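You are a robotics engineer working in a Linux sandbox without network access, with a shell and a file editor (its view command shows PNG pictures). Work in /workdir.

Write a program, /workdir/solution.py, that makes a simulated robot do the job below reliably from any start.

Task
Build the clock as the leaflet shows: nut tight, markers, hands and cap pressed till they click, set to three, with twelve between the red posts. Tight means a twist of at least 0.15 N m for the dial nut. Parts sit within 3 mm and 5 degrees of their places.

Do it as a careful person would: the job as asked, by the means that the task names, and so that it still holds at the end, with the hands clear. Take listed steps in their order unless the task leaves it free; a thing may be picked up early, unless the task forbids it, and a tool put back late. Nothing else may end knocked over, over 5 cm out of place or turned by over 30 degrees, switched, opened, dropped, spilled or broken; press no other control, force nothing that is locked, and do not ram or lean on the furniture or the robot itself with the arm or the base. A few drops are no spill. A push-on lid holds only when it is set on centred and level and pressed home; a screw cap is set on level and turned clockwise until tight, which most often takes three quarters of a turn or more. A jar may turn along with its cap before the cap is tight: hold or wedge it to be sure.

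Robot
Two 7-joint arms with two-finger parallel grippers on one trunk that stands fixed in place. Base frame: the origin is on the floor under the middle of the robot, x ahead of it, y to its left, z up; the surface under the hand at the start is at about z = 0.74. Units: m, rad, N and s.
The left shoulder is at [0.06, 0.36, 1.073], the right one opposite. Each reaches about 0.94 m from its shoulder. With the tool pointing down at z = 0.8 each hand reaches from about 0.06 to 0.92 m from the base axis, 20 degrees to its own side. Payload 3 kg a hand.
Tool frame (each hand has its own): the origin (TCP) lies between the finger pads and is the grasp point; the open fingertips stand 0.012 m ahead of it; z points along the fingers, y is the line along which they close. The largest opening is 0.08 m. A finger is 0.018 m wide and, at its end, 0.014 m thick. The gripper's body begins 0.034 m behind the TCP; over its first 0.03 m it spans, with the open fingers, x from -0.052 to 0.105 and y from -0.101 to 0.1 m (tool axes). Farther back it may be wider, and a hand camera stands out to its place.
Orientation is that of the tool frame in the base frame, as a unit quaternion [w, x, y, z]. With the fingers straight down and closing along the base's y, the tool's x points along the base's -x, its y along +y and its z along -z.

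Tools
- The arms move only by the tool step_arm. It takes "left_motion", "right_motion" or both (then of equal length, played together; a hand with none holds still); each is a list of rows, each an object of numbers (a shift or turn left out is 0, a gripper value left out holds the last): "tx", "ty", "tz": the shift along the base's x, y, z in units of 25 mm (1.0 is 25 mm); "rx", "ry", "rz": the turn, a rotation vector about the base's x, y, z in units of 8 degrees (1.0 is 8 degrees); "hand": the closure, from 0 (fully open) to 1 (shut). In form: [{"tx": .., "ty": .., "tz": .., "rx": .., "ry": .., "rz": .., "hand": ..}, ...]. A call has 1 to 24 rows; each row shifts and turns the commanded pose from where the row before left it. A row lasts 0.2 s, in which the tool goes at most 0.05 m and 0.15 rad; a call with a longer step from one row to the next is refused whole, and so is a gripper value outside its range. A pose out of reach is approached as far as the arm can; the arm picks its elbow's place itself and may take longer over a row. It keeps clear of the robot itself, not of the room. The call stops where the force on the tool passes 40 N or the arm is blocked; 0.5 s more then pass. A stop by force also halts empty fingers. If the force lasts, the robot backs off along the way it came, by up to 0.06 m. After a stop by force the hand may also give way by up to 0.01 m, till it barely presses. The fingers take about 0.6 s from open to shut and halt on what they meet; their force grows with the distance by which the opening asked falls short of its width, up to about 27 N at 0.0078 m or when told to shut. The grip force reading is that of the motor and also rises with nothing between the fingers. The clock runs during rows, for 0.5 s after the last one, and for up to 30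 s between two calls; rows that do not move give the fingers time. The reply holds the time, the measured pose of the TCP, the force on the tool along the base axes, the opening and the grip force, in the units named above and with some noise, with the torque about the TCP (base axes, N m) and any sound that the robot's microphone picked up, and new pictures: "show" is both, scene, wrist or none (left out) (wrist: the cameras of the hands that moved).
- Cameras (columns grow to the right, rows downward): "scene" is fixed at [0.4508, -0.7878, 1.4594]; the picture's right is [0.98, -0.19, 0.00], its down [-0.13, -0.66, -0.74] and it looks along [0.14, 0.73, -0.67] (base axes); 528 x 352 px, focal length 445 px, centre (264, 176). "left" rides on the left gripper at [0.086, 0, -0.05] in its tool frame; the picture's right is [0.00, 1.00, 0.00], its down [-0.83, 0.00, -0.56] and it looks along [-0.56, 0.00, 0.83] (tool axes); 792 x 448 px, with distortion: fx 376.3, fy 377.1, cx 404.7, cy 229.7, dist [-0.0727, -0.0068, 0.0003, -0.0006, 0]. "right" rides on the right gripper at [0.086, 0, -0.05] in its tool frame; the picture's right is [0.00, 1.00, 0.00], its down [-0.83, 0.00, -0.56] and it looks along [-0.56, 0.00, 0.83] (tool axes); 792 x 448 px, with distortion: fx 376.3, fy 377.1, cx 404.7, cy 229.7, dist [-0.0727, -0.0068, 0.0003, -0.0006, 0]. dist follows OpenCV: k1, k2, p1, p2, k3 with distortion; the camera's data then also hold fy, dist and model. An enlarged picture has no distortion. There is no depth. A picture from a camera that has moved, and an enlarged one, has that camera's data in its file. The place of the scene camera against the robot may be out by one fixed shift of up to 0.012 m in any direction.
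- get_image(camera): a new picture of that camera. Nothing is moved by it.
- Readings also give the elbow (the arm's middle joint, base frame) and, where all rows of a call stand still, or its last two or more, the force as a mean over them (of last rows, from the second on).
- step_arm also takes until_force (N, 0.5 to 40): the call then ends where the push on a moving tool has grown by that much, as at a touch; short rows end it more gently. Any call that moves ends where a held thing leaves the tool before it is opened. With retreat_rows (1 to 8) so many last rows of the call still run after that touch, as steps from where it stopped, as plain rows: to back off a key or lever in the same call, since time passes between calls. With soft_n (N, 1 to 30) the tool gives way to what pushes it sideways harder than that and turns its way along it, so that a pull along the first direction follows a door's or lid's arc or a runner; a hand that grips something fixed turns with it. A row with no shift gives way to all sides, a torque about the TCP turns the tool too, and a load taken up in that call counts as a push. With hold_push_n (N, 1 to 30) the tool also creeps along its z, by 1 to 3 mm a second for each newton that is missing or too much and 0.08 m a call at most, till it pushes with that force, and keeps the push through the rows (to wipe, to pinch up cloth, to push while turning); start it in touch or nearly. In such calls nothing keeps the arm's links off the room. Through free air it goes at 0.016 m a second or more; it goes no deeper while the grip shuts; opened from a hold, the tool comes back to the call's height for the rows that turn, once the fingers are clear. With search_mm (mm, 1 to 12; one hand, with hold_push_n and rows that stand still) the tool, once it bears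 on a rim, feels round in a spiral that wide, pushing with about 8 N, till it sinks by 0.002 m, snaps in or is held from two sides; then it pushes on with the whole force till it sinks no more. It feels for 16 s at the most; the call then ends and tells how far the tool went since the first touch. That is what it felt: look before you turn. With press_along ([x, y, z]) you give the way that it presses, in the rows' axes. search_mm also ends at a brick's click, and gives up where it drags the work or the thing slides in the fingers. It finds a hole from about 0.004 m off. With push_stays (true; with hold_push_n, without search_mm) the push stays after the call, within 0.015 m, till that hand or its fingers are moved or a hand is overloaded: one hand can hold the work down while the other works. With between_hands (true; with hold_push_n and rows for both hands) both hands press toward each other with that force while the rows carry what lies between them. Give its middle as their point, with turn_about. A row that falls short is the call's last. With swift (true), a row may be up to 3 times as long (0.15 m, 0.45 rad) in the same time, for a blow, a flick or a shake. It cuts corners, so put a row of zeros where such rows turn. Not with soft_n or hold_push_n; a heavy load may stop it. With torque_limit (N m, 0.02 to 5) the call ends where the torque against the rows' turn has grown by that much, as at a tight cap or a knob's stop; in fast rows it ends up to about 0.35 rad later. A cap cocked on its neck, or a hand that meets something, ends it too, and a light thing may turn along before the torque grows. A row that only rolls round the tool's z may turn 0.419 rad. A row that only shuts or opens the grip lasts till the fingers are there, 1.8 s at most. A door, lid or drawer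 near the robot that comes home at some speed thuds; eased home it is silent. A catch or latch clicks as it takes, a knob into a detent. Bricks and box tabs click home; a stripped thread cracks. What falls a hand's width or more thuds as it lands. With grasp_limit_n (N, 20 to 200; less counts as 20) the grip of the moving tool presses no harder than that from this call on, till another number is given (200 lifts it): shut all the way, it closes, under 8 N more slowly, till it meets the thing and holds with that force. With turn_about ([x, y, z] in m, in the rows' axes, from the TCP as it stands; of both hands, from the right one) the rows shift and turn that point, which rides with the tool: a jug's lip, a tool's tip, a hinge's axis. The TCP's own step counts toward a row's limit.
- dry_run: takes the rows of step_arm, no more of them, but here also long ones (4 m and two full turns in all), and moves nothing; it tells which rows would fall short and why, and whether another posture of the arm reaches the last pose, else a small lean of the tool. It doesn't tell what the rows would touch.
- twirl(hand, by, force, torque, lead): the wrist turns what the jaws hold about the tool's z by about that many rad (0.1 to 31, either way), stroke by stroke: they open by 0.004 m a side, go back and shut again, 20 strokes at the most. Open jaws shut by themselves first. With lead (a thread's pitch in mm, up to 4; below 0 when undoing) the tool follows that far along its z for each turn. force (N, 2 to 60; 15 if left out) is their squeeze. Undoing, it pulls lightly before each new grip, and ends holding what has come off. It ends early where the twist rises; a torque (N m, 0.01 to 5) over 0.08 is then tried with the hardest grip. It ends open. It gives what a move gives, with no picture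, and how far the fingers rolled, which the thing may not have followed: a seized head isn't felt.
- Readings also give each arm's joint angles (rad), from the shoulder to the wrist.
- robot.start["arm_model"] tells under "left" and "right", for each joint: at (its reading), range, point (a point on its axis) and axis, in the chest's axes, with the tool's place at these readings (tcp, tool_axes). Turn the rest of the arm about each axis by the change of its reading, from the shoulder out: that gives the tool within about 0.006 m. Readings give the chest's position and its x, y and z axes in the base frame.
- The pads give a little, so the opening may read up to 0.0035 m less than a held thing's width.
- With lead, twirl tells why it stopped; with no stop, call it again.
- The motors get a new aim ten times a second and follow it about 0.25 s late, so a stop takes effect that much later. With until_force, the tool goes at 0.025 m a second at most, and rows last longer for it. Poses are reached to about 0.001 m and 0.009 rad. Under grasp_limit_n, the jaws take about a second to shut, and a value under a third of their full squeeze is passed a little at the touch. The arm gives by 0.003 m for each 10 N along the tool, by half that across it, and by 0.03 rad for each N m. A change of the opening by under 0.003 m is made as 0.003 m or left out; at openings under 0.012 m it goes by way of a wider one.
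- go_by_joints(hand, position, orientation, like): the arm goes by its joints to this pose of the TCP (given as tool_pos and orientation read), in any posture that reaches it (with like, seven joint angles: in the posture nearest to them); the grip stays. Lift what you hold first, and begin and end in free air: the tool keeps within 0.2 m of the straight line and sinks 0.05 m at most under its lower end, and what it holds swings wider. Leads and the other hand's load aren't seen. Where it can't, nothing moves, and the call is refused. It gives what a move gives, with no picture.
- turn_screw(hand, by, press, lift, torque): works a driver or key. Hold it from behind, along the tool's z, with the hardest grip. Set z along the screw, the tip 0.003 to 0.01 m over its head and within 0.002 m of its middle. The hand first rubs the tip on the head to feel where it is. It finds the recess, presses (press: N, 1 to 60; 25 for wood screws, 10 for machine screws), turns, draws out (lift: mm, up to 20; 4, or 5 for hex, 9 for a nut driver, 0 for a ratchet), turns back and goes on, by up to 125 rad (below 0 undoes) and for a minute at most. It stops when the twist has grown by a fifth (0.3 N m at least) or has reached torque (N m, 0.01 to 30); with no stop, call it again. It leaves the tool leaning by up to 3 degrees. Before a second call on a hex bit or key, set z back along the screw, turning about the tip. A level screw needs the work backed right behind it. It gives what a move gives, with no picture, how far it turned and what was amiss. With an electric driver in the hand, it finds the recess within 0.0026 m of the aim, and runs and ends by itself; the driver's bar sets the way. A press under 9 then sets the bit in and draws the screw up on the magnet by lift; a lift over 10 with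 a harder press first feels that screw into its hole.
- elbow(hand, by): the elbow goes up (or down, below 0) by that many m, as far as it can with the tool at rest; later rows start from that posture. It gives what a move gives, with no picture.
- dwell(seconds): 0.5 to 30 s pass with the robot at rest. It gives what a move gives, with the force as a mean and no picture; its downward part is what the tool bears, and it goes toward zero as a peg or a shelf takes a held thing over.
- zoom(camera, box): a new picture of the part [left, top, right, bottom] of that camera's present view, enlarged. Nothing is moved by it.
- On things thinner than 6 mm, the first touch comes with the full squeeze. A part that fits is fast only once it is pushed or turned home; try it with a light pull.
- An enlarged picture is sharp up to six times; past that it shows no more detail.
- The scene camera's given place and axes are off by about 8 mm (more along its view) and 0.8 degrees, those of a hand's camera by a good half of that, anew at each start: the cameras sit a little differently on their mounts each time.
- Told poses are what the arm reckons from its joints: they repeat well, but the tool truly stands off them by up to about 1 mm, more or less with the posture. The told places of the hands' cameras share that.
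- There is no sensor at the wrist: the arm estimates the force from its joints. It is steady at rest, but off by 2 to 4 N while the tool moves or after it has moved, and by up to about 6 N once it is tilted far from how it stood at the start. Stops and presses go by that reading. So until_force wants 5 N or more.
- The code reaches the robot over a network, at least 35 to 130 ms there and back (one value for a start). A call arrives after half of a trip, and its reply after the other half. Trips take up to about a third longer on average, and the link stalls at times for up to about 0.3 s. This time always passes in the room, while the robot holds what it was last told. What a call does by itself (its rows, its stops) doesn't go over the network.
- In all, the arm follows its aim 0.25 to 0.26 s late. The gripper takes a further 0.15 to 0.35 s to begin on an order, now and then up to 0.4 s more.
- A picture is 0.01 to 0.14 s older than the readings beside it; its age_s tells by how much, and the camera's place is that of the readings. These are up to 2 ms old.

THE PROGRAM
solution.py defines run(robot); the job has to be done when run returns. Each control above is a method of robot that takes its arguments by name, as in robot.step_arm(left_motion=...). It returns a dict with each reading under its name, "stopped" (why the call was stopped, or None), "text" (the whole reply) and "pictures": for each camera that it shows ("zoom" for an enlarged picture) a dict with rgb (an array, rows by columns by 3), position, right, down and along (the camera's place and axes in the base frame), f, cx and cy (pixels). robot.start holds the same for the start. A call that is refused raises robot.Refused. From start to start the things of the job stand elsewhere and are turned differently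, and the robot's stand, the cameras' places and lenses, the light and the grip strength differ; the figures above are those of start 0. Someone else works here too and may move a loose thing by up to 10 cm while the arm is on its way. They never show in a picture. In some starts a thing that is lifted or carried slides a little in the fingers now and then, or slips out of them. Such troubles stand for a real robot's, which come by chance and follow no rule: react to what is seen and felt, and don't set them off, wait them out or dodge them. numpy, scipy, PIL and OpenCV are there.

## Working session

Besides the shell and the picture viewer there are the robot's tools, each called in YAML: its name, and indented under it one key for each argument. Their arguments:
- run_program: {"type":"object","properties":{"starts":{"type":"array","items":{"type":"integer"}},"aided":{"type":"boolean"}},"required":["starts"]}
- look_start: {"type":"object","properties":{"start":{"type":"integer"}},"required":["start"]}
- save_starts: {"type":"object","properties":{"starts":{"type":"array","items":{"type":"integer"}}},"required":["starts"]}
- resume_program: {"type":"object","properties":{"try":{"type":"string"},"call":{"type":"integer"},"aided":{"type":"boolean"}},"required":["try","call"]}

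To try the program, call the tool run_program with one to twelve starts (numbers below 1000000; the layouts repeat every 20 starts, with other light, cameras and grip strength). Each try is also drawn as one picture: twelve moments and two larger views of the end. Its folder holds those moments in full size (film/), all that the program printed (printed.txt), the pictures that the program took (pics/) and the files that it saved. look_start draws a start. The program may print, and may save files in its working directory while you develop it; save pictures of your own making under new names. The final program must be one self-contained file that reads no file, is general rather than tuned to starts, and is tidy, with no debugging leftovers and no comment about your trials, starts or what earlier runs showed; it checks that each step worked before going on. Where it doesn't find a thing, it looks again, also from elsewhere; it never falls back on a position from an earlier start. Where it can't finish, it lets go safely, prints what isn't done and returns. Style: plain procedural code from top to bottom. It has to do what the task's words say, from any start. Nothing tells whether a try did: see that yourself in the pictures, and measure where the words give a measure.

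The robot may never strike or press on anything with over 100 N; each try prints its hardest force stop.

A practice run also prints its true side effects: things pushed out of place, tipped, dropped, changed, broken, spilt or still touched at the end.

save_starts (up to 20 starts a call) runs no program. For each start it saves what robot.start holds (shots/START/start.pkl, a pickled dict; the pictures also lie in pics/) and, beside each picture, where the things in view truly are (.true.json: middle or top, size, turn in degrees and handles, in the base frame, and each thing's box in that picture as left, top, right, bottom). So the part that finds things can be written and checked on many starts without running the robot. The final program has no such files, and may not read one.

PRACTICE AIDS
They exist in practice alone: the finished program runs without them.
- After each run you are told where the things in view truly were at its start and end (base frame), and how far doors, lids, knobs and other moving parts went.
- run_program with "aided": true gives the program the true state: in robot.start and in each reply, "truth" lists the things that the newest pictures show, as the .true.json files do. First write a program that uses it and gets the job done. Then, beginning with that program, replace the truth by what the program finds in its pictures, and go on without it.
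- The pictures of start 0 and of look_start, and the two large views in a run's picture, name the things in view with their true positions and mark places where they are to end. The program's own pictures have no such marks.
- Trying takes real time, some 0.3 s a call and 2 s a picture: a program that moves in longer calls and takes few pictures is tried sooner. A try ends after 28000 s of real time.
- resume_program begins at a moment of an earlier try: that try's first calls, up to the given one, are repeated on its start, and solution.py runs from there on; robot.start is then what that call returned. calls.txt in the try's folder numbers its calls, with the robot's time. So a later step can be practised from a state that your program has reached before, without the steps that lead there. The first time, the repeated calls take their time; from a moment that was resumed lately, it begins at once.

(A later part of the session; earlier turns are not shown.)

```bash
cd /workdir && cat dev/p3_find.py; cat dev/t46.py; cat dev/rec.py
```

```text
# ---------------------------------------------------------------- finding things

def middle_of(part, pose):
    return place(pose, -part.height / 2 * UP)


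def turned(pose, angles):
    return [pose @ upright((0, 0, 0), angle) for angle in angles]


def tinted(tint, shades):
    """Which of these shades, given as the logarithms of red, green and blue, have this tint."""
    red, yellow = shades[..., 0] - shades[..., 1], shades[..., 1] - shades[..., 2]
    if tint == "red":
        return (red > 0.5) & (yellow < 0.35)
    if tint == "gold":
        return (yellow > 0.5) & (red < 0.55)
    return (np.abs(red) < 0.17) & (np.abs(yellow - 0.03) < 0.2)


def shades_at(view, points):
    pixels = project(view, points)
    return lookup(view.shade, pixels)[lookup(view.clear, pixels) > 0]


def tint_fits(view, name, pose):
    """Whether a good share of a part has its tint; the rest may glare or mirror what is near."""
    part = PARTS[name]
    radii = part.bore + np.array([0.3, 0.55, 0.8]) * (part.radius - part.bore)
    body = np.vstack([ring(radius, -share * part.height, 16) for radius in radii for share in (0.1, 0.5)])
    shades = shades_at(view, place(pose, body[:, :3]))
    around = shades_at(view, middle_of(part, pose) + ring(part.radius + 9 * MM, 0)[:, :3])
    if len(shades) < 10 or len(around) < 5:
        return False
    fitting, lighter = tinted(part.tint, shades), shades.mean(1) - np.percentile(around.mean(1), 80)
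    on_dark_case = name == "rubber washer" and apart(pose[:3, 3], W.movement[:3, 3]) < CASE_HALF
    if part.tint == "dark" and not on_dark_case:
        fitting &= lighter < -0.15
    if name == "large marker":
        fitting |= lighter > 0.15
    return fitting.mean() > 0.2


def find_patches(view, name, z):
    """The places at the height z where a picture has a patch of a part's tint and size, best first."""
    part = PARTS[name]
    plan = plan_view(view, z, MM)
    shade, size = cv2.GaussianBlur(plan.shade, (0, 0), 1), part.radius / MM
    alike = tinted(part.tint, shade) & (plan.clear > 0)
    if part.tint == "dark":
        alike &= cv2.morphologyEx(shade.mean(2), cv2.MORPH_BLACKHAT, np.ones((4 * int(size) + 1,) * 2, np.uint8)) > 0.25
    alike = np.float32(alike)
    scores = cv2.GaussianBlur(alike, (0, 0), 0.6 * size) - cv2.GaussianBlur(alike, (0, 0), 1.5 * size)
    return peaks(plan, scores, 0.28, 2 * int(size) + 1)


def flipped(part, pose):
    return pose @ frame(-part.height * UP, turn([np.pi, 0, 0]))


def resting_poses(part, middle):
    """The ways in which a part may lie with its middle at this point."""
    pose, pivot = frame(middle + part.height / 2 * UP), -part.height / 2 * UP
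    leans = (15, 30, 45, 60, 75, 90, 105) if part.height > 5 * MM else (12, 24, 36)
    return [pose, flipped(part, pose)] + [tipped(pose, lean * DEG * axis, pivot) for lean in leans
                                          for axis in heading(np.arange(0, 360, 15) * DEG)]


def aim_blade(views, part, pose, span=180):
    """Turns a hand about its hub, by up to so many degrees, to where the pictures show its blade. Also returns how well."""
    return search(views, partial(blade_outline, part), turned(pose, np.arange(-span, span + 1) * DEG), 0, 0.6 * MM)


def looks_like(views, name, pose):
    """Whether the part at a pose has this kind's tint and, if it is one of the clock's hands, not the other one's blade."""
    if name in HOURS and name != max(HOURS, key=lambda kind: aim_blade(views, PARTS[kind], pose)[1]):
        return False
    return any(tint_fits(view, name, pose) for view in views)


def spot_stray(view, part, rough):
    """Looks in one picture for a part in any attitude near a point. Returns its middle and how well it shows."""
    outline = partial(round_outline, without_blade(part))
    middle = middle_of(part, search([view], outline, resting_poses(part, rough)[::3], 10 * MM, MM)[0])
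    pose, score = search([view], outline, resting_poses(part, middle), 1.5 * MM, 0.5 * MM)
    return middle_of(part, pose), score


def evidence(views, outline, pose):
    """How many of an outline's points the pictures bear out, less a toll for each; unlike a share, it favours more detail."""
    return sum((likeness([view], outline, pose) - 0.3) * len(traced(view, outline, pose)[0]) for view in views)


def fit_stray(views, part, rough):
    """A part in any attitude near a point, from two pictures. Returns its pose and how well it shows."""
    outline, tries, fits = partial(fallen_outline, part), [], []
    middle = spot_stray(views[0], part, rough)[0]
    axes = [5 * unit(middle - views[0].camera[:3, 3]), 0.3 * views[0].camera[:3, 0]]
    for pose in resting_poses(part, middle):
        pose = search(views[:1], outline, [pose], 4 * MM, 0.5 * MM)[0]
        tries.append(search(views, outline, [pose], 4 * MM, 0.25 * MM, axes)[0])
    leaning_tries = sorted(tries, key=lambda pose: -evidence(views, outline, pose))[:8]
    for pose, lean in [(tries[0], 0.0), *((pose, 6 * DEG) for pose in leaning_tries)]:
        for reach in (MM, 0.6 * MM):
            pose = fit(views, outline, pose, doubts(MM, MM, lean=lean, axes=pose[:3, :3]), reach)[0]
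        fits += [pose, flipped(part, pose)]
    if len(part.blade):
        outline = partial(round_outline, part)
        fits = [aim_blade(views, part, pose)[0] for pose in fits]
        fits = [fit(views, outline, pose, doubts(MM, MM, 3 * DEG, 3 * DEG, axes=pose[:3, :3]), 0.6 * MM)[0] for pose in fits]
    favours = [1.1 if abs(wrap(lean_of(pose), np.pi / 2)) < 4 * DEG else 1 for pose in fits]  # for standing or lying level
    best = fits[np.argmax([favour * evidence(views, outline, pose) for favour, pose in zip(favours, fits)])]
    return best, likeness(views, partial(round_outline, part), best)


def find_parts(view, name, z=None):
    """The poses of all upright parts of this kind that a picture shows, best first."""
    part, found = PARTS[name], []
    outline = partial(round_outline, part)
    z = W.table + part.top if z is None else z
    for centre in circles(view, z, part.radius - 0.4 * part.bevel)[:60]:
        pose = upright(centre)
        if not tint_fits(view, name, pose):
            continue
        if len(part.blade):
            pose = aim_blade([view], part, pose)[0]
        pose = search([view], outline, [pose], 2 * MM, 0.5 * MM)[0]
        doubt = part_doubts(part, MM, 0) + doubts(ray=along_ray(view, centre, W.mount_doubt[view.hand]))
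        pose = fit([view], outline, pose, doubt)[0]
        score = likeness([view], outline, pose)
        new = all(apart(pose[:3, 3], known[:3, 3]) > part.radius for _, known in found)
        if score > 0.55 and new and looks_like([view], name, pose):
            found.append((score, pose))
    return [pose for _, pose in sorted(found, key=lambda item: -item[0])]


def find_panel(view, z):
    """The panel by its circle of holes, or None."""
    plan = plan_view(view, z, MM)
    depth = cv2.morphologyEx(plan.shade[..., 2], cv2.MORPH_BLACKHAT, np.ones((13, 13), np.uint8)) * plan.clear
    holes = peaks(plan, cv2.GaussianBlur(depth, (0, 0), 1.5), 0.5, 13)[:200]
    best, best_seen = None, 0.5
    for centre in holes:
        spokes = (holes - centre)[np.abs(np.linalg.norm(holes - centre, axis=1) - HOLE_CIRCLE) < 5 * MM]
        votes = np.exp(12j * bearing(spokes.T)).sum()
        if abs(votes) > 5:
            poses = turned(upright(centre, np.angle(votes) / 12), np.array([-30, 0, 30]) * DEG)
            pose = search([view], panel_outline, poses, 3 * MM, 1.5 * MM)[0]
            pose, seen = fit([view], panel_outline, pose, doubts(5 * MM, 10 * MM, 3 * DEG), 4 * MM)
            if seen > best_seen:
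                best, best_seen = pose, seen
    return best


def toward_red(view, pose):
    """The cradle's pose turned by quarters, so that its x points between the red posts."""
    tops = [(x * MM, side * y * MM, GUIDE_TOP) for x, y in ((97, 79), (97, 87), (79, 97), (87, 97)) for side in (-1, 1)]
    return max(turned(pose, np.arange(4) * np.pi / 2),
               key=lambda option: (tinted("red", shades_at(view, place(option, tops))) - 0.5).sum())


def fit_cradle(view, poses, span, height):
    """Fits the cradle near one of these poses, given how far off its height may be. Also returns the share that was seen."""
    fits, outlines = [], [cradle_outline] + [clock_outline, guides_outline] * W.panel_carried
    for outline in [clock_outline] if W.panel_seated else outlines:
        pose = search([view], outline, poses, span, span / 8)[0]
        pose = search([view], outline, turned(pose, np.arange(-3, 4) * DEG), 3 * MM, MM)[0]
        fits.append(fit([view], outline, pose, doubts(2 * MM, height, 2 * DEG), 1.5 * MM, 0.4))
    pose, seen = max(fits, key=lambda item: item[1])
    return toward_red(view, pose), seen


def find_cradle(view):
    """The cradle by either of its red posts, or None."""
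    plan = plan_view(view, W.table + 45 * MM, MM)
    red = np.float32(tinted("red", plan.shade)) * plan.clear
    best, best_seen = None, 0.5
    for post in peaks(plan, cv2.GaussianBlur(red, (0, 0), 9), 0.4, 41)[:4]:
        poses = [upright(np.r_[post[:2], W.table], yaw) @ frame(-np.mean(POST) * np.array([1, 1, 0]))
                 for yaw in np.arange(0, 360, 2) * DEG]
        pose, seen = fit_cradle(view, poses, 14 * MM, 2 * MM)
        if seen > best_seen:
            best, best_seen = pose, seen
    return best


def leaning(pose, angles, count=12):
    """A pose and the same one tipped by each angle to all sides, about the middle of the movement's case."""
    middle = frame((0, 0, CASE_HEIGHT / 2))
    return [pose] + [pose @ middle @ frame(rotation=turn(angle * axis)) @ inverse(middle)
                     for angle in angles for axis in heading(np.arange(count) * 2 * np.pi / count)]


def find_movements(view):
    """Places where a dark case with a brass shaft over it may stand, best first."""
    plan = plan_view(view, W.table + 20 * MM, MM)
    light = plan.shade.mean(2)
    bright = cv2.dilate(cv2.GaussianBlur(light, (0, 0), 5), np.ones((91, 91), np.uint8))
    dark = np.float32((light < bright - 0.55) & (np.abs(plan.shade[..., 0] - plan.shade[..., 2]) < 0.22)) * plan.clear
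    scores = cv2.GaussianBlur(dark, (0, 0), 14) - cv2.GaussianBlur(dark, (0, 0), 45)
    found = []
    for centre in peaks(plan, scores, 0.22, 51)[:5]:
        poses = turned(upright(np.r_[centre[:2], W.table + BOARD]), np.arange(0, 90, 5) * DEG)
        pose, score = search([view], case_outline, poses, 12 * MM, 2 * MM)
        if score > 0.3:
            found.append((score, pose))
    return [pose for _, pose in sorted(found, key=lambda item: -item[0])]


def fit_movement(views, rough):
    """The movement, level or tipped, with x toward its hanger, and the share of its outline that was seen."""
    best, best_seen = rough, 0.0
    for lift in (-8 * MM, -2 * MM, 4 * MM):
        poses = leaning(frame(lift * UP) @ rough, np.arange(6, 32, 6) * DEG, 16)
        pose = search(views, case_outline, poses, 12 * MM, 2 * MM)[0]
        pose = search(views, case_outline, turned(pose, np.arange(0, 90, 3) * DEG), 4 * MM, 2 * MM)[0]
        pose = fit(views, case_outline, pose, doubts(3 * MM, 3 * MM, 5 * DEG, 5 * DEG), 5 * MM)[0]
        pose = search(views, movement_outline, turned(pose, np.arange(4) * np.pi / 2), 0, MM)[0]
        pose, seen = fit(views, movement_outline, pose, doubts(2 * MM, 2 * MM, 3 * DEG, 3 * DEG), 1.5 * MM)
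        if seen > best_seen:
            best, best_seen = pose, seen
    return best, best_seen


# ---------------------------------------------------------------- calibrating the hand cameras

def sight_marks(view, outlines, marks, span):
    """Yields the number and pixel of each mark that a picture shows. The marks are first matched as a group."""
    def group(eye):
        return np.vstack([carried(frame(offset), outline(eye - offset)) for outline, offset in zip(outlines, marks - middle)])

    middle = marks.mean(0)
    poses = [frame(middle + along_ray(view, middle, depth)) for depth in np.linspace(-0.7, 0.7, 7) * span]
    pose = search([view], group, poses, span, span / 16)[0]
    pose = fit([view], group, pose, doubts(2 * MM, 0, DEG, DEG, along_ray(view, middle, 5 * MM)), 2 * MM)[0]
    for index, (outline, mark) in enumerate(zip(outlines, place(pose, marks - middle))):
        pose = search([view], outline, [frame(mark)], 1.5 * MM, 0.5 * MM)[0]
        pose, seen = fit([view], outline, pose, doubts(MM, ray=along_ray(view, mark, 2 * MM)))
        if seen > 0.6:
            yield index, project(view, pose[:3, 3])


def solve_mount(views, outlines, marks, rigid):
    """The camera's true place on the hand, from upright round marks seen at several turns of the wrist. The marks'
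    height is about known; if rigid, so is their pattern. Returns their true places and how closely the pictures agree."""
    def moved(x):
        if rigid:
            return place(upright(marks.mean(0) + x[6:9], x[9]), marks - marks.mean(0))
        return marks + np.c_[x[6:].reshape(-1, 2), np.zeros(len(marks))]

    def misses(x):
        for view in views:
            view.camera = view.tool @ W.told_mount[hand] @ nudge(x)
        places = moved(x)
        off = [(project(view, places[index]) - pixel) / pixels_per_metre(view, places[index])
               for view, index, pixel in sightings]
        return np.r_[np.ravel(off), 0.02 * x[:6], 0.001 * x[6:], places[0, 2] - marks[0, 2]] / MM

    hand, x, spread = views[0].hand, np.zeros(10 if rigid else 6 + 2 * len(marks)), np.inf
    for span in (24 * MM, 4 * MM):
        sightings = [(view, *sighting) for view in views for sighting in sight_marks(view, outlines, moved(x), span)]
        if len(sightings) < 0.6 * len(views) * len(marks):
            return marks, np.inf
        x = least_squares(misses, x, loss="soft_l1", f_scale=0.3, x_scale=MM).x
        spread = np.percentile(np.abs(misses(x)[:2 * len(sightings)]), 85) * MM
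    print("   mount", x[:3] * 1000, x[3:6] / DEG, len(sightings), "of", len(views) * len(marks), round(spread * 1000, 2))
    W.mount[hand] = W.told_mount[hand] @ nudge(x)
    return moved(x), spread
exec(open('/workdir/dev/rec.py').read())
r=Rec('056_start149'); r.state(18); vs=[r.view(776),r.view(780)]; part=PARTS['small marker']
rough=np.array([564.27,-78.27,804.54])*MM
mid,sc=spot_stray(vs[0],part,rough); print(mid*1000,sc)
true=tipped(frame(np.array([564.23,-78.16,805.6])*MM+part.height/2*UP),90*DEG*heading(7*DEG+np.pi/2),-part.height/2*UP)
o=partial(fallen_outline,part)
print(bearing(-true[:,2])/DEG)
t2=fit(vs,o,true,doubts(MM,MM,lean=6*DEG,axes=true[:3,:3]),MM)[0]
for p in (true,t2): print(middle_of(part,p)*1000,evidence(vs,o,p),[likeness([v],o,p) for v in vs],likeness(vs,partial(round_outline,part),p))
p,s=fit_stray(vs,part,rough); print(middle_of(part,p)*1000,evidence(vs,o,p),s)
sheet([draw(v,[(o,t2),(o,p)]) for v in vs])
# replays recorded pictures: r=Rec(run); r.state(step); r.view(call)
import glob,json,pickle,re,os,sys,time
exec(''.join(open(f).read() for f in sorted(glob.glob('/workdir/dev/p[0-9]*.py'))))
np.set_printoptions(suppress=True,precision=2,linewidth=200)
class Rec:
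    def __init__(s,run):
        s.run=run; s.d=d='/workdir/runs/'+run
        zc=[int(l.split()[0]) for l in open(d+'/calls.txt') if l.split()[-1]=='zoom']
        fs=sorted(glob.glob(d+'/pics/*_zoom.json'),key=lambda f:int(os.path.basename(f).split('_')[0]))
        s.files=dict(zip(zc,fs)); s.moves=[]; s.off={}; s.steps={}
        for l in open(d+'/log.txt'):
            m=re.match(r'  #(\d+) .*? ([lr]) \[([^\]]*)\] F\[[^\]]*\] w(-?[\d.]+)',l)
            if m: s.moves.append((int(m.group(1)),{'l':'left','r':'right'}[m.group(2)],float(m.group(4))/1000,np.array(m.group(3).split(),float)/1000))
            m=re.match(r'== step (\d+) .*call (\d+)',l)
            if m: s.steps[int(m.group(1))]=int(m.group(2))
        s.ends=sorted(int(f[-8:-4]) for f in glob.glob(d+'/v*.jpg'))
    def state(s,step):
        vars(W).update(pickle.load(open(f'{s.d}/ck{step}.pkl','rb'))[1]); W.views=[]; W.panel_carried=step>4; W.robot=s; W.settled=True
    def calls(s,step):
        return [n for n in s.ends if s.steps[step]<n<=s.steps.get(step+1,1e9) and n in s.files]
    def wide(s,n): return all(n-k in s.files for k in range(4)) and not any(n-k in s.ends for k in (1,2,3))
    def pic(s,n):
        p=json.load(open(s.files[n])); p['rgb']=cv2.imread(s.files[n][:-4]+'png')[...,::-1].copy(); return p
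    def zoom(s,**k): return {'text':'','pictures':{'zoom':s.pic(s.queue.pop(0))}}
    def tool(s,hand,p):
        if hand not in s.off:
            A=[];b=[]
            for n in s.ends:
                m=[m for m in s.moves if m[0]<n]
                if n in s.files and m and m[-1][1]==hand and n-m[-1][0]<=2:
                    c=told_camera(json.load(open(s.files[n]))); A.append(np.c_[(c@inverse(W.told_mount[hand]))[:3,:3],np.eye(3)]); b.append(c[:3,3]-m[-1][3])
            A=np.vstack(A); b=np.concatenate(b); x0=np.r_[W.told_mount[hand][:3,3],0,0,0]
            s.off[hand]=least_squares(lambda x:np.r_[(A@x-b)*1000,(x-x0)*30],x0,loss='cauchy',f_scale=.3,x_scale=1e-3).x
        c=told_camera(p); t=c@inverse(W.told_mount[hand]); x=s.off[hand]; t[:3,3]=c[:3,3]-t[:3,:3]@x[:3]-x[3:]; return t
    def view(s,n,hand=None):
        _,h,w,_=[m for m in s.moves if m[0]<n][-1]; hand=hand or h; p=s.pic(n)
        tool=s.tool(hand,p); x,y,z,q=Rotation.from_matrix(tool[:3,:3]).as_quat()
        W.reply={**W.reply,hand+'_tool_pos':tool[:3,3],hand+'_grip_width':w,hand+'_orientation':[q,x,y,z]}
        if s.wide(n): s.queue=list(range(n-3,n+1)); return wide_view(hand)
        return make_view(hand,p,p['rgb'],p['f'],(p['cx']-.5,p['cy']-.5),np.ones(p['rgb'].shape[:2],np.uint8))
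def runs(least=20,ck=2):
    return [os.path.basename(d) for d in sorted(glob.glob('/workdir/runs/0*')) if os.path.exists(f'{d}/ck{ck}.pkl') and os.path.exists(d+'/ck0.pkl') and len(glob.glob(d+'/pics/*zoom.json'))>=least]
def draw(v,items,label=''):
    im=np.clip(np.exp(v.shade)-16,0,255).astype('u1')[...,::-1].copy(); im[v.clear==0]=im[v.clear==0]*.75+20
    for k,(o,p) in enumerate(items):
        for q in traced(v,o,p)[1]:
            if np.abs(q).max()<5000: cv2.circle(im,(int(q[0]*16),int(q[1]*16)),20,[(255,255,0),(0,0,255),(0,255,0)][k%3],-1,cv2.LINE_AA,4)
    return cv2.putText(im,label,(5,28),0,im.shape[1]/900,(0,255,0),2)
def sheet(ims,cols=2,w=792):
    ims=[cv2.resize(i,(w,int(w*.5657)),interpolation=cv2.INTER_AREA) for i in ims]
    while len(ims)%cols: ims.append(0*ims[0])
    cv2.imwrite('/workdir/tmp/a.png',np.vstack([np.hstack(ims[i:i+cols]) for i in range(0,len(ims),cols)]))
```

```bash
cd /workdir && cat dev/p6_parts.py
```

```text
# ---------------------------------------------------------------- finding and picking up the round parts

def part_size(part):
    return part.blade[-1][0] if len(part.blade) else part.radius


def part_doubts(part, level, height):
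    return doubts(level, height, 3 * DEG if len(part.blade) else 0.0)


def part_corners(part, pose, margin=0.0):
    """Points round a part's body and round the end of its pin."""
    rings = [ring(part.radius + margin, z, 12) for z in (margin, -part.height - margin)]
    return place(pose, np.vstack(rings + [ring(part.pin_radius, -part.height - part.pin, 12)])[:, :3])


def hide_part(view, part, pose, margin=MM):
    hide(view, part_corners(part, pose, margin))
    if len(part.blade):
        blade = [(x, side * (y + margin), -part.height) for x, y in [(0, 4 * MM), *part.blade] for side in (-1, 1)]
        hide(view, place(pose, blade))


def over_clock(point, half=PANEL_HALF):
    return np.abs(place(inverse(W.panel), point)[:2]).max() < half


def look_poses(hand, spot, distance, pitch):
    """Tool poses from which a hand can look at a spot, within its reach and away from the trunk and the room's sides."""
    poses = [viewpoint(hand, spot, distance, yaw * DEG, pitch) for yaw in (0, -30, 30, -60, 60, -90, 90)]
    return [pose for pose in poses if spare_reach(hand, pose) > 5 * MM and spare_roll(hand, pose) > 8 * DEG
            and not cramped(hand, pose) and pose[0] > 0.33 and place(tool_frame(pose), HAND_POINTS)[:, 1].max() < 0.5]


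def examine(hand, name, spot):
    """Looks from two sides for a part that lies in any way near a spot. Returns its pose, or None."""
    part, views = PARTS[name], []
    inward = np.clip(bearing(W.cradle[:3, 3] - spot), -45 * DEG, 45 * DEG)
    pairs = [(abs(a[3] + b[3] - 2 * inward) + abs(b[3] - a[3] - 90 * DEG) + 9 * (looker != hand), looker, a, b)
             for looker in HANDS for a, b in permutations(look_poses(looker, spot, 0.2, 15 * DEG), 2) if b[3] - a[3] > 50 * DEG]
    if not pairs:
        return None
    _, hand, *poses = min(pairs, key=lambda pair: pair[0])
    for pose in poses:
        travel(hand, pose)
        views.append(close_view(hand, spot, part_size(part) + 22 * MM))
    pose, score = fit_stray(views, part, spot)
    tint = looks_like(views, name, pose)
    print("   stray", name, spot * 1000, middle_of(part, pose) * 1000, round(lean_of(pose) / DEG), round(bearing(-pose[:, 2]) / DEG), round(score, 2), tint)
    if score < 0.61 or not tint:
        return None
    W.examined = SimpleNamespace(pose=pose, views=views)
    for view in views:
        hide_part(view, part, pose, 1.5 * MM)
        view.edges = cv2.dilate(np.uint8(np.abs(edge_field(view.shade, view.clear)) > 0.3), np.ones((7, 7), np.uint8))
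    return pose


def is_examined(pose):
    return W.examined is not None and W.examined.pose is pose


def strays(name, view, near, within):
    """Yields the poses of parts that have fallen or been moved to within some distance of a point, likeliest first."""
    part, spots = PARTS[name], []
    on_panel = W.panel[2, 3] + part.height / 2
    for spot in find_patches(view, name, W.table + BOARD + part.height)[:40]:
        higher = on_level(view, project(view, spot), on_panel)
        spots.append(higher if W.panel_seated and over_clock(higher) else spot)
    for lifted in (0, part.pin) if W.panel_seated else ():
        poses = find_parts(view, name, on_panel + part.height / 2 + lifted)
        spots += [middle_of(part, pose) for pose in poses if over_clock(pose[:3, 3])]
    done = [(hole_point(hour), 11 * MM) for hour in W.filled]
    done += [(W.panel[:3, 3], 25 * MM)] * (name in ("large marker", "small marker", "minute hand"))
    found = [spot_stray(view, part, spot) for spot in spots if apart(spot, near) < within and is_in_front(spot)]
    for spot, score in sorted(found, key=lambda item: apart(item[0], near) / within / 4 - item[1])[:6 + len(done)]:
        if score > 0.55 and all(apart(spot, point) > reach for point, reach in done + W.dismissed):
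            W.dismissed.append((spot, 10 * MM))
            pose = examine(view.hand, name, spot)
            if pose is not None and all(apart(pose[:3, 3], point) > 4 * MM for point, _ in done):
                yield pose


def is_in_front(point):
    """Whether a point lies well in front of the leaflet, which stands behind the cradle, or to its side."""
    return point[0] < W.cradle[0, 3] + 135 * MM or point[1] > W.cradle[1, 3] + 0.2


def laid_out(view, name):
    """The upright parts that a picture shows at their first height, without those on the clock or drawn in the leaflet."""
    part, found = PARTS[name], []
    for pose in find_parts(view, name):
        higher = on_level(view, project(view, pose[:3, 3]), W.panel[2, 3] + part.height)
        mounted = W.panel_seated and (over_clock(higher) or over_clock(pose[:3, 3], BASE_HALF))
        if not mounted and (is_in_front(pose[:3, 3]) or likeness([view], partial(round_outline, part), pose) > 0.7):
            found.append(pose)
    return found


def sightings(name, hand):
    """Yields rough poses of loose parts of this kind: near where one was lost or put, then as laid out, then anywhere."""
    spot, W.lost, W.dismissed, views, tried = W.lost, None, [], [], []
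    if spot is not None:
        if W.taken is not None and apart(spot, W.taken[:3, 3]) < 15 * MM:
            yield W.taken
        for pose in look_poses(hand, np.r_[spot[:2], W.table + 30 * MM], 0.27, 22 * DEG)[::3]:
            travel(hand, pose)
            yield from strays(name, wide_view(hand), spot, 0.2)
    for view in look_around(hand):
        views.append(view)
        for pose in laid_out(view, name)[:3] if any(view is known for known in W.views) else ():
            if sum(apart(pose[:3, 3], point) < 5 * MM for point in tried) < 2:
                tried.append(pose[:3, 3])
                yield pose
                W.views.clear()
                break
    for view in views[::-1]:
        yield from strays(name, view, W.cradle[:3, 3] if spot is None else spot, 0.6)


def measure_part(hand, name, rough, yaw):
    """Comes down over a part that seems upright, looking at it from two heights. Returns its pose, or None."""
    part, pose, views = PARTS[name], rough, []
    outline = partial(round_outline, part)
    for height, span in ((max(W.table + CARRY - rough[2, 3], 80 * MM), 12 * MM), (FINGERTIP + 22 * MM, 6 * MM)):
        travel(hand, pose_at(pose[:3, 3] + height * UP, yaw))
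        views.append(close_view(hand, place(pose, [(0, 0, 0), (part_size(part), 0, 0)]), part.radius + span + 4 * MM))
        pose = search(views[-1:], partial(round_outline, without_blade(part)), [pose], span, 0.5 * MM)[0]
        if len(part.blade):
            pose = aim_blade(views[-1:], part, pose, 25)[0]
        doubt = part_doubts(part, MM, 0) + doubts(ray=along_ray(views[-1], pose[:3, 3], 3 * MM))
        pose = fit(views[-1:], outline, pose, doubt)[0]
        score = likeness(views[-1:], outline, pose)
        print("   part", name, pose[:3, 3] * 1000, round(score, 2), tint_fits(views[-1], name, pose))
        if score < 0.5:
            return None
    both = fit(views, outline, pose, part_doubts(part, 2 * MM, 3 * MM), 2 * MM)[0]
    z = (both[2, 3] + 2 * rough[2, 3]) / 3 if abs(both[2, 3] - rough[2, 3]) < 3 * MM else both[2, 3]
    pose[:3, 3] = on_level(views[-1], project(views[-1], pose[:3, 3]), z)
    detailed = partial(fallen_outline, part)
    if part.pin and evidence(views, detailed, flipped(part, both)) > 0.9 * evidence(views, detailed, both):
        closer = examine(hand, name, middle_of(part, pose))
        pose = pose if closer is None or is_upright(part, closer) else closer
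    return pose if looks_like(views, name, pose) else None


def is_upright(part, pose):
    return lean_of(pose) < 9 * DEG or (part.bore and not len(part.blade) and lean_of(pose) > 171 * DEG)


def grip_pose(part, pose, yaw, pitch=0.0, aside=0.0):
    """The tool pose for gripping a part. A lying one is taken at the pads' edge, so that its foot stands out."""
    if is_upright(part, pose) and not pitch:
        return pose_at(middle_of(part, pose) + (part.height / 2 + FINGERTIP - part.grip) * UP + aside * heading(yaw), yaw)
    goal = pose_at(np.zeros(3), yaw, pitch)
    axes, middle = tool_frame(goal)[:3, :3], middle_of(part, pose)
    x = -7 * MM * np.sign(pitch) if pitch else np.clip(aside - 5.5 * MM * (pose[:3, 2] @ axes[:, 0]), -5.5 * MM, 5.5 * MM)
    above = middle[2] - part_corners(part, pose)[:, 2].min() - min(MM, part.height / 8)
    depth = (min(above, 8 * MM) - (9 * MM - abs(x)) * abs(np.sin(pitch))) / np.cos(pitch)
    goal[:3] = middle - axes @ [x, 0, FINGERTIP - depth]
    return goal


def clutter(part, pose, goal):
    """The share of the spots in the fingers' way at which both of the last close looks showed an edge of another thing."""
    if not is_examined(pose) or over_clock(pose[:3, 3]):
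        return 0.0
    across = part.radius + np.arange(0, 20) * MM
    spots = np.stack(np.meshgrid(np.arange(-9, 10) * MM, np.r_[across, -across], np.arange(1, 9) * MM), -1)
    return np.all([lookup(view.edges, project(view, place(tool_frame(goal), spots))) for view in W.examined.views], 0).mean()


def finger_room(part, pose, yaw):
    """How far the open fingers stay from the clock's side or, on top of it, from what is mounted there."""
    middle = middle_of(part, pose)
    fingers = [middle + side * (part.radius + 12 * MM) * heading(yaw + np.pi / 2) for side in (-1, 1)]
    if not over_clock(middle):
        return min(np.abs(place(inverse(W.cradle), finger)[:2]).max() for finger in fingers) - POST[1] - 9 * MM
    things = [(hole_point(hour), PARTS[hole_kind(hour)].radius) for hour in W.filled] + [(W.panel[:3, 3], 11 * MM)]
    return min(apart(finger, point) - radius - 11 * MM for finger in fingers for point, radius in things)


def plan_grip(hand, name, pose, pointing=None):
    """The best yaw, pitch and sideways shift of the tool for gripping a part, or None if the hand cannot get at it."""
    part, position, options = PARTS[name], pose[:3, 3], []
    floor = part_corners(part, pose)[:, 2].min()
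    blade, lying = bearing(pose[:, 0]), 9 * DEG < lean_of(pose) < 171 * DEG
    best_yaw = blade if len(part.blade) else bearing(-pose[:, 2]) if lying else 0.0
    ways = [(pitch * DEG, 0.0) for pitch in (0, 15, -15, 30, 40)] + [(0.0, -5 * MM), (0.0, 5 * MM)] * is_examined(pose)
    for yaw in yaw_choices(hand, position, best_yaw + np.arange(0, 360, 180 if len(part.blade) else 15) * DEG):
        cost = abs(yaw)
        if lying and not len(part.blade):
            cost += {0: 0, 180: 5, 90: 9, 270: 9}.get(round((yaw - best_yaw) / DEG) % 360, 16)
        if pointing is not None and not yaw_choices(hand, W.cradle[:3, 3], [yaw + pointing - blade]):
            cost += 30
        for pitch, aside in ways:
            goal = grip_pose(part, pose, yaw, pitch, aside)
            short = max(0, 4 * MM - clearance(goal, floor)) + max(0, -finger_room(part, pose, yaw)) + cramped(hand, goal) / 5
            failures = sum(np.exp(-(apart(goal, tried) / (5 * MM)) ** 2 - (wrap(yaw - tried[3], np.pi) / (20 * DEG)) ** 2)
                           for tried in W.failed_grips)
            awkward = 13 * bool(pitch) + abs(pitch) + 4 * bool(aside) + 150 * np.sqrt(clutter(part, pose, goal))
            if spare_reach(hand, goal) > 5 * MM and not is_unsafe(hand, goal):
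                options.append((cost + 5 * short / MM + 20 * failures + awkward, yaw, pitch, aside))
    return min(options)[1:] if options else None


def take_part(hand, name, pose, goal):
    """Comes down on a part with open jaws, grips it and lifts it."""
    part, soft, width = PARTS[name], name == "rubber washer", 0.0
    touched = touch_down(hand, goal[2], step=2 * MM)
    if touched and part.height > 5 * MM:
        lift(hand, 0.7 * MM)
    if pose_now(hand)[2] < goal[2] + max(part.grip / 2, 2.5 * MM):
        set_jaws(hand, 0, 20 if soft else 200)
        width = opening(hand)
    narrowest = min(2 * part.radius, part.height + part.pin + 20 * MM * bool(part.bore)) - (7 if soft else 3.5) * MM
    if not narrowest < width < 2 * part.radius + 4 * MM:
        W.failed_grips.append(goal)
        W.lost = pose[:3, 3]
        raise Trouble(f"the {name} could not be gripped")
    hold(hand, name, pose)
    W.held.pose[1, 3] -= middle_of(part, W.held.pose)[1]
    W.held.gripped = W.held.pose.copy()
    print("   grip", W.held.pose[:3, 3] * 1000, round(goal[3] / DEG), touched)
    move(hand, raised(W.aim[hand], 10 * MM), 0.025)
    rise(hand)


def set_down():
    """Stands the held part on a free spot, as upright as the wrist can manage, to be taken anew. Washers and hands go back
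    where they were laid out. The others go on the panel's near edge, where the hand has room to lean far over."""
    hand, name, held = W.held.hand, W.held.name, W.held.pose
    part, pitch = PARTS[name], np.arctan2(held[0, 2], -held[2, 2])
    if W.panel_seated and part.height > 5 * MM and not len(part.blade):
        panel = square(W.panel)
        spot = place(panel, [-81 * MM, SIDE[hand] * 52 * MM, 0])
        pitch = 90 * DEG if abs(pitch) > 100 * DEG and abs(wrap(pitch - 140 * DEG)) < 90 * DEG else pitch * (pitch > -45 * DEG)
        yaw = bearing(panel[:, 0]) - SIDE[hand] * np.pi * (pitch > 20 * DEG)
    else:
        home = W.homes.get(name, upright(place(square(W.cradle), [-0.17, 0, part.height])))
        spot, pitch = place(home, -part.height * UP), np.clip(pitch, -20 * DEG, 40 * DEG)
        yaws = bearing(home[:, 0]) + np.array([0, np.pi]) if len(part.blade) else np.arange(0, 360, 30) * DEG
        yaw = max(yaw_choices(hand, spot, yaws),
                  key=lambda yaw: min(clearance(pose_at(spot + 10 * MM * UP, yaw, pitch), 0), 4 * MM))
    goal = pose_at(np.zeros(3), yaw, pitch)
    pose = tool_frame(goal) @ held
    goal[:3] = spot - np.r_[middle_of(part, pose)[:2], part_corners(part, pose)[:, 2].min()]
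    above = np.r_[goal[:2], W.table + CARRY]
    travel(hand, roomy(hand, pose_at(above, yaw)))
    move(hand, pose_at(above, yaw, pitch))
    if not touch_down(hand, goal[2] + 12 * MM, 9, 4 * MM):
        touch_down(hand, goal[2] - 5 * MM, step=1.5 * MM)
    print("   set down", round(pitch / DEG), (pose_now(hand) - goal)[:3] * 1000)
    let_go()
    rise(hand)
    move(hand, roomy(hand, pose_at(W.aim[hand][:3], yaw)))
    W.lost = spot


def try_to_take(name, hand, pose, pointing):
    """Takes a sighted part. If it lies badly or out of this hand's reach, it is set down in a better way instead.
    Returns whether it was there."""
    part = PARTS[name]
    taker = hand if plan_grip(hand, name, pose, pointing) else other(hand)
    plan = plan_grip(taker, name, pose, pointing)
    if plan is None:
        return False
    yaw, pitch, aside = plan
    direct = is_upright(part, pose) and not pitch and not aside
    if not direct and not is_examined(pose):
        pose = examine(taker, name, middle_of(part, pose))
        return pose is not None and try_to_take(name, hand, pose, pointing)
    set_jaws(taker, 2 * part.radius + 10 * MM)
    if direct:
        rough = upright(middle_of(part, pose) + part.height / 2 * UP, bearing(pose[:, 0]))
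        pose = measure_part(taker, name, rough, yaw)
        if pose is None or not is_upright(part, pose):
            return pose is not None and try_to_take(name, hand, pose, pointing)
        yaw += wrap(bearing(pose[:, 0]) - bearing(rough[:, 0]))
    if is_upright(part, pose) and not over_clock(pose[:3, 3], POST[1]):
        W.homes.setdefault(name, pose)
    goal = grip_pose(part, pose, yaw, pitch, aside)
    if direct:
        travel(taker, raised(goal, part.grip + 5 * MM))
    else:
        print("   plan", taker, round(yaw / DEG), round(pitch / DEG), aside * 1000, round(clutter(part, pose, goal), 3))
        above = np.r_[goal[:2], W.table + CARRY]
        travel(taker, roomy(taker, pose_at(above, yaw)))
        move(taker, pose_at(above, yaw, pitch))
        touch_down(taker, goal[2] + 25 * MM, step=4 * MM)
    W.taken = pose if direct else None
    for view in W.views:
        hide_part(view, part, pose, 4 * MM)
    take_part(taker, name, pose, goal)
    if abs(W.held.pose[1, 2]) > 0.2 and not len(part.blade):
        W.held.pose = inverse(tool_now(taker)) @ frame(middle_of(part, tool_now(taker) @ W.held.pose) + part.height / 2 * UP)
    if taker != hand or not (direct or name in HOURS and is_upright(part, pose)):
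        set_down()
    return True


def fetch(name, hand, pointing=None):
    """Gets a part of this kind upright into the hand, unless it is still there from an earlier attempt."""
    if W.held is not None and W.held.spoiled:
        set_down()
    for _ in range(5):
        if W.held is not None or not any(try_to_take(name, hand, pose, pointing) for pose in sightings(name, hand)):
            break
    if W.held is None:
        raise Trouble(f"the {name} was not found")


def held_outline(part, eye):
    """A part between the pads, which squash it if it is of rubber."""
    edges, across = round_outline(part, eye), W.held.pose[1, :3]
    squash = (W.held.name == "rubber washer") * max(0.0, 1 - opening(W.held.hand) / (2 * part.radius))
    return edges @ np.kron(np.eye(2), np.eye(3) - squash * np.outer(across, across))


def fit_held(view, part, pose, across, along, tip=0.0):
    """Fits a part between the pads, given how far it may be off across and along the fingers and how far tipped."""
    if len(part.blade):
        aimed, score = aim_blade([view], part, pose, 45)
        pose = aimed if score > 0.3 else pose
    doubt = np.diag([across, 0.4 * MM, along, 0, tip, 3 * DEG * bool(len(part.blade))]) @ np.kron(np.eye(2), view.tool[:3, :3].T)
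    return fit([view], partial(held_outline, part), pose, doubt, 1.5 * MM, 0.35)


def fit_slid(view, part, expected, tips):
    """Fits a part that has slid along the fingers and may have tipped by one of these angles."""
    axes = view.tool[:3, :3]
    poses = [frame(slide * axes[:, 2]) @ tipped(expected, tip * axes[:, 1], -part.height / 2 * UP)
             for tip in tips for slide in np.arange(-3 * MM, 9 * MM, 0.4 * MM)]
    pose = search([view], partial(held_outline, without_blade(part)), poses, 0.4 * MM, 0.4 * MM, [axes[:, 1], np.zeros(3)])[0]
    return fit_held(view, part, pose, 0.5 * MM, 2 * MM, 5 * DEG * (len(tips) > 1))


def measure_held(view):
    """Measures again how the part sits in the jaws, and masks it in the picture."""
    name, expected = W.held.name, view.tool @ W.held.gripped
    part = PARTS[name]
    pose, seen = fit_held(view, part, expected, 2 * MM, 0.1 * MM)
    off = (pose - expected)[:3, 3] @ view.tool[:3, 0]
    pose[:3, 3] -= 0.4 * off * view.tool[:3, 0]
    print("   held", round(off * 1000, 2), (inverse(view.tool) @ pose)[:3, 3] * 1000, round(wrap(bearing(pose[:, 0]) - bearing(expected[:, 0])) / DEG, 1), round(seen, 2))
    seen *= abs(off) < 2 * MM
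    for tips, margin in (([0.0], 0.1), (np.arange(-24, 25, 4) * DEG, 0.2)):
        if seen < (0.4 if part.dome else 0.6):
            slid, slid_seen = fit_slid(view, part, expected, tips)
            print("   SLID?", view.tool[:3, :3].T @ (middle_of(part, slid) - middle_of(part, expected)) * 1000, round(lean_of(slid) / DEG), round(slid_seen, 2))
            if slid_seen > max(seen + margin, 0.55):
                pose, seen, W.held.gripped = slid, slid_seen, inverse(view.tool) @ slid
    if seen < 0.35 or not tint_fits(view, name, pose):
        W.held.spoiled = True
        raise Trouble(f"the {name} is not to be made out in the fingers")
    W.held.pose = inverse(view.tool) @ pose
    hide_part(view, part, pose)


def tool_with(position, yaw):
    """The tool pose at this yaw that has the held part upright, with the middle of its foot at a position."""
    pose = pose_at(np.zeros(3), yaw)
    axis = (tool_frame(pose) @ W.held.pose)[:3, 2]
    pose[4:] = np.cross(axis, UP)[:2] / np.sinc(np.arccos(np.clip(axis[2], -1, 1)) / np.pi)
    pose[:3] = position - place(tool_frame(pose) @ W.held.pose, [0, 0, -PARTS[W.held.name].height])
    return pose


def held_point():
    return place(tool_now(W.held.hand), W.held.pose[:3, 3])
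```

```bash
cd /workdir && sed -n 378,420p dev/p1_base.py; sed -n 1,56p dev/p2_vision.py; cat dev/p4_handle.py
```

```text
    lens = W.lens[hand]
    f, size, centre = 2 * lens.f, tuple(int(n) for n in 2.1 * lens.size), 2.1 * lens.centre
    total, weights = np.zeros((size[1], size[0], 3), np.float32), np.zeros(size[::-1], np.float32)
    for corner in np.array([(0, 0), (0.46, 0), (0, 0.46), (0.46, 0.46)]):
        picture = enlarge(hand, np.r_[corner * lens.size, (corner + 0.54) * lens.size])
        scale = f / picture["f"]
        warp = np.c_[scale * np.eye(2), centre - scale * np.array([picture["cx"] - 0.5, picture["cy"] - 0.5])]
        inside = np.pad(np.ones(np.array(picture["rgb"].shape[:2]) - 4, np.uint8), 2)
        weight = cv2.warpAffine(cv2.distanceTransform(inside, cv2.DIST_L1, 3), warp, size)
        tile = cv2.warpAffine(picture["rgb"], warp, size).astype(np.float32)
        shared = (weight > 1) & (weights > 1)
        if shared.any():
            tile *= (total[shared] / weights[shared, None]).sum(0) / tile[shared].sum(0)
        total += tile * weight[..., None]
        weights += weight
    rgb = total / np.maximum(weights, 1e-6)[..., None]
    return make_view(hand, picture, rgb, f, centre, (weights > 1).astype(np.uint8))


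def viewpoint(hand, target, distance, yaw=0.0, pitch=0.0):
    """The tool pose that has the target in the middle of the hand's picture."""
    pose = pose_at(np.zeros(3), yaw, pitch)
    pose[:3] = target - place(tool_frame(pose) @ W.mount[hand], [0, 0, distance])
    return pose


def begin(robot):
    W.robot, W.reply, W.table, W.pushed = robot, robot.start, TABLE_Z, 0.0
    W.settled = W.clicked = W.panel_carried = W.panel_seated = False
    W.cradle = W.movement = W.panel = W.held = W.lost = W.taken = W.examined = None
    W.views, W.failed_grips, W.homes, W.filled = [], [], {}, set()
    W.aim, W.lens, W.told_mount, W.mount, W.mount_doubt = {}, {}, {}, {}, {}
    for hand in HANDS:
        picture = robot.start["pictures"][hand]
        W.aim[hand] = tool_pose(tool_now(hand), 0.0)
        W.lens[hand] = SimpleNamespace(f=picture["f"], centre=np.array([picture["cx"], picture["cy"]]),
                                       k1=picture["dist"][0], k2=picture["dist"][1],
                                       size=np.array(picture["rgb"].shape[1::-1], float))
        W.told_mount[hand] = inverse(tool_now(hand)) @ told_camera(picture)
        W.mount[hand], W.mount_doubt[hand] = W.told_mount[hand], 8 * MM


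# ---------------------------------------------------------------- outlines
# An outline is a function of the eye's place in a thing's frame. It gives rows of points on the
# thing's visible edges, each followed by the edge's direction.

def ring(radius, z, count=48, centre=(0, 0)):
    angles = (np.arange(count) + 0.5) * 2 * np.pi / count
    return np.c_[radius * heading(angles) + [centre[0], centre[1], z], heading(angles + np.pi / 2)]


def segment(a, b, count=8):
    a, b = np.array(a, float), np.array(b, float)
    return np.c_[np.linspace(a, b, count + 2)[1:-1], np.tile(unit(b - a), (count, 1))]


def carried(pose, edges):
    return np.c_[place(pose, edges[:, :3]), edges[:, 3:] @ pose[:3, :3].T]


def facing(edges, eye):
    """Which points of an anticlockwise level edge have their outer side toward the eye."""
    return (np.cross(edges[:, 3:], UP) * (eye - edges[:, :3])).sum(1) > 0


def flanks(radius, low, high, eye, count=6):
    """The two straight edges of an upright cylinder."""
    distance = np.hypot(eye[0], eye[1])
    if distance < 2 * radius or distance * (high - low) < 1.2 * MM * np.linalg.norm(eye):
        return np.zeros((0, 6))
    feet = radius * heading(bearing(eye) + np.array([-1, 1]) * np.arccos(radius / distance))
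    return np.vstack([segment(foot + low * UP, foot + high * UP, count) for foot in feet])


def rounded_rim(part, eye):
    """Where a part's bevelled or domed top stands against the background."""
    curve = (part.radius ** 2 + part.dome ** 2) / (2 * part.dome) if part.dome else part.bevel
    least = np.arccos(part.radius / curve) if part.dome else 0.0
    edges = ring(1, 0)
    slopes = np.arctan(-(edges[:, :3] @ eye) / (eye[2] + 1e-9))
    normals = np.maximum(slopes, least)[:, None]
    edges[:, :3] *= part.radius + curve * (np.cos(normals) - np.cos(least))
    edges[:, 2:3] = part.dome + curve * (np.sin(normals) - 1)
    return edges[slopes > 0]


def round_outline(part, eye):
    """A disc, ring, marker, cap or hub with the middle of its top at the origin, seen from any side."""
    above, below = eye[2] > 0, eye[2] < -part.height
    foot = ring(part.radius, -part.height)
    edges = [foot[facing(foot, eye) != below]]
    if part.bore and above:
        edges += [ring(part.bore, 0, 32), ring(part.radius - part.bevel, 0)]
    else:
        edges += [flanks(part.radius, -part.height, -part.bevel, eye), rounded_rim(part, eye)]
    if part.bore and below:


# ---------------------------------------------------------------- getting about and looking around

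CARRY = 140 * MM  # the height above the table at which the tool travels
PARKING = {"left": (0.5, 0.35, 1.2), "right": (0.36, -0.44, 1.05)}
LOOKOUTS = {"left": ((0.53, 0.17, 1.02, 22), (0.42, 0.17, 1.02, 22), (0.6, 0.2, 1.02, 15), (0.48, -0.04, 1.04, 22),
                     (0.62, 0.02, 1.04, 15)),  # the tool's place and its pitch in degrees
            "right": ((0.51, -0.3, 1.08, 22), (0.42, -0.33, 1.02, 22), (0.6, -0.35, 1.02, 15), (0.48, -0.1, 1.04, 22),
                      (0.62, -0.14, 1.04, 15))}
CALIBRATION_VIEWS = ((-70, 12, 0.22), (0, -8, 0.27), (0, 18, 0.2), (80, 25, 0.2), (160, 12, 0.22))  # yaw, pitch, range


def other(hand):
    return HANDS[hand == "left"]


def is_unsafe(hand, pose):
    """Whether the left elbow, which may have a wall beside it, would swing outward at this tool pose."""
    return hand == "left" and cramped(hand, pose) > 5 * MM


def rise(hand):
    """Straight up to the travelling height."""
    for _ in range(2):
        short = W.table + CARRY - W.aim[hand][2]
        if short > 3 * MM:
            lift(hand, short, 0.2)


def swing(hand, goal):
    """Goes to a tool pose by the joints, which leaves turns to the last one and sets the elbow upright over the arm."""
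    joints, angle = reading(hand, "joint angles"), azimuth(hand, goal)
    like = [-SIDE[hand] * angle, joints[1], 0.0, joints[3], 0.0, joints[5], SIDE[hand] * (goal[3] - angle)]
    x, y, z, w = Rotation.from_matrix(tool_frame(goal)[:3, :3]).as_quat().tolist()
    try:
        reply = note(W.robot.go_by_joints(hand=hand, position=goal[:3].tolist(), orientation=[w, x, y, z],
                                          like=[float(joint) for joint in like]))
    except W.robot.Refused:
        print("   swing refused", hand, goal, joints)
        move(hand, goal)
        return
    W.aim[hand] = goal.copy()
    if reply["stopped"]:
        W.aim[hand] = pose_now(hand)
        raise Trouble(f"a turn was stopped: {reply['stopped']}")


def cross(hand, goal):
    """A move high above the table. Big turns by rows would swing the elbow out, so they are left to the wrist.
    An elbow that has drifted is set upright; the tool dips meanwhile, so over the clock it goes higher first."""
    unturned = goal.copy()
    unturned[3] = W.aim[hand][3] + azimuth(hand, goal) - azimuth(hand, W.aim[hand])
    small = abs(goal[3] - unturned[3]) < 50 * DEG
    if small or np.abs(unturned - W.aim[hand]).max() > 2 * MM:
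        move(hand, goal if small else unturned)
    drift = abs(reading(hand, "joint angles")[2])
    if drift > 0.5 and goal[2] < W.table + 0.2 and W.cradle is not None and apart(goal, W.cradle[:3, 3]) < 0.14:
        move(hand, raised(W.aim[hand], 50 * MM))
        swing(hand, raised(goal, 50 * MM))
        move(hand, goal)
    elif drift > 0.3 or not small:
        swing(hand, goal)


def park(hand):
    """Takes a hand out of the way. The left arm goes by its joints, since on a straight way its elbow would swing outward."""
    goal = pose_at(PARKING[hand])
    if np.abs(W.aim[hand] - goal).max() > 0.02:
        rise(hand)
        neutral = np.r_[W.aim[hand][:3], azimuth(hand, W.aim[hand]), W.aim[hand][4:]]
        if abs(neutral[3] - W.aim[hand][3]) > 120 * DEG:
            swing(hand, neutral)
        (swing if hand == "left" else cross)(hand, goal)


def travel(hand, goal):
    """Up, across and down to a tool pose, with the other hand out of the way."""
    if is_unsafe(hand, goal):
        raise Trouble("the left elbow has no room for this move")
    park(other(hand))
    if apart(goal, W.aim[hand]) > 15 * MM or np.abs(goal[3:] - W.aim[hand][3:]).max() > 10 * DEG:
        rise(hand)
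        cross(hand, raised(goal, max(0.0, W.table + CARRY - goal[2])))
        if goal[2] > W.table + CARRY - MM:
            return
    move(hand, goal)


def lookout(hand, index):
    *position, pitch = LOOKOUTS[hand][index]
    return pose_at(position, 0.0, pitch * DEG)


def look_around(hand):
    """Yields wide pictures of the table: the latest ones first, then new ones from place after place."""
    yield from sorted(W.views[::-1], key=lambda view: view.hand != hand)[:4]
    for looker in (hand, other(hand)):
        for index in range(len(LOOKOUTS[looker])):
            travel(looker, lookout(looker, index))
            W.views.append(wide_view(looker))
            yield W.views[-1]


def calibration_marks(view):
    """The panel's holes for the right camera, the markers in their rack for the left one."""
    if view.hand == "right":
        panel = find_panel(view, W.table + PANEL_ON_BLOCK)
        if panel is None:
            return [], []
        panel[:3, 3] = on_level(view, project(view, panel[:3, 3]), W.table + PANEL_ON_BLOCK)
        outlines = [partial(hole_outline, hole_kind(hour)) for hour in range(12)]
        return outlines, place(panel, hole_places())
    markers = [(name, pose) for name in ("small marker", "large marker") for pose in find_parts(view, name)]
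    middle = np.median([pose[:3, 3] for _, pose in markers] or [np.zeros(3)], 0)
    markers = [(name, pose) for name, pose in markers if apart(pose[:3, 3], middle) < 0.13]
    if len(markers) < 6:
        return [], []
    pixels = project(view, [pose[:3, 3] for _, pose in markers])
    return ([partial(round_outline, PARTS[name]) for name, _ in markers],
            on_level(view, pixels, W.table + PARTS["small marker"].top))


def calibrate(hand):
    """Finds how a camera really sits on its hand, by looking at the same marks from all round."""
    for index in (0, 1, 0, 2, 3):
        W.mount[hand] = W.told_mount[hand]
        travel(hand, lookout(hand, index))
        overview = wide_view(hand)
        outlines, marks = calibration_marks(overview)
        if not outlines:
            continue
        views = []
        for yaw, pitch, distance in CALIBRATION_VIEWS:
            yaw = yaw if hand == "right" else -yaw - 20
            poses = [viewpoint(hand, np.mean(marks, 0), distance, yaw * DEG, (pitch + more) * DEG)
                     for more in sorted(range(-24, 25, 3), key=abs)]
            travel(hand, min(poses, key=partial(cramped, hand, margin=25 * MM)))
            views.append(close_view(hand, marks, 25 * MM))
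        marks, spread = solve_mount(views, outlines, marks, rigid=hand == "right")
        if spread < 0.5 * MM:
            W.mount_doubt[hand] = 1.5 * MM
            overview.camera = overview.tool @ W.mount[hand]
            W.views.append(overview)
            if hand == "right":
                W.table = marks[0, 2] - PANEL_ON_BLOCK
            return
    raise Trouble(f"the {hand} camera could not be calibrated")


# ---------------------------------------------------------------- gripping and feeling

def touch_down(hand, z, force=6.0, step=1.0 * MM):
    """Lowers the tool slowly to the height z. Returns whether it touched something on the way."""
    goal = raised(W.aim[hand], z - W.aim[hand][2])
    return play(lines({hand: goal}, step / 0.2), until_force=force) is not None


def grip(hand, width):
    """Shuts the jaws. Returns whether they stand as on a thing of this width."""
    set_jaws(hand, 0)
    return width - 4.5 * MM < opening(hand) < width + 1.5 * MM


def hold(hand, name, pose):
    """Notes that the jaws have gripped a thing at this pose. Rubber gives, and the movement's shaft has thinner steps."""
    least = {"rubber washer": 15 * MM, "movement": LEAST_OPENING}.get(name, opening(hand) - 2.5 * MM)
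    W.held = SimpleNamespace(hand=hand, name=name, pose=inverse(tool_now(hand)) @ pose, least=least, spoiled=False)


def let_go():
    hand, W.held = W.held.hand, None
    set_jaws(hand, opening(hand) + 10 * MM)
    lift(hand, 30 * MM)


def push(hand, force, seconds=1.6, **options):
    """Presses straight down with this force."""
    rows = {hand + "_motion": [row()] * round(seconds / 0.2)}
    note(W.robot.step_arm(**rows, hold_push_n=force, press_along=[0, 0, -1], **options))
    W.aim[hand] = pose_now(hand)


def clearance(pose, floor):
    """How far the hand's body and camera stay from the clock and from a level floor at this tool pose."""
    points = place(tool_frame(pose), HAND_POINTS)
    local = place(inverse(W.cradle), points)
    level = np.abs(local[:, :2]).max(1)
    return min(points[:, 2].min() - floor, *(np.maximum(level - half, local[:, 2] - top).min() for half, top in CLOCK_STEPS))


def yaw_choices(hand, position, yaws):
    """The given yaws and their full turns that the wrist can take at this place, nearest to neutral first."""
    choices = [wrap(yaw) + turns * 2 * np.pi for yaw in yaws for turns in (-1, 0, 1)]
    return sorted((yaw for yaw in choices if spare_roll(hand, pose_at(position, yaw)) > 8 * DEG), key=abs)
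```

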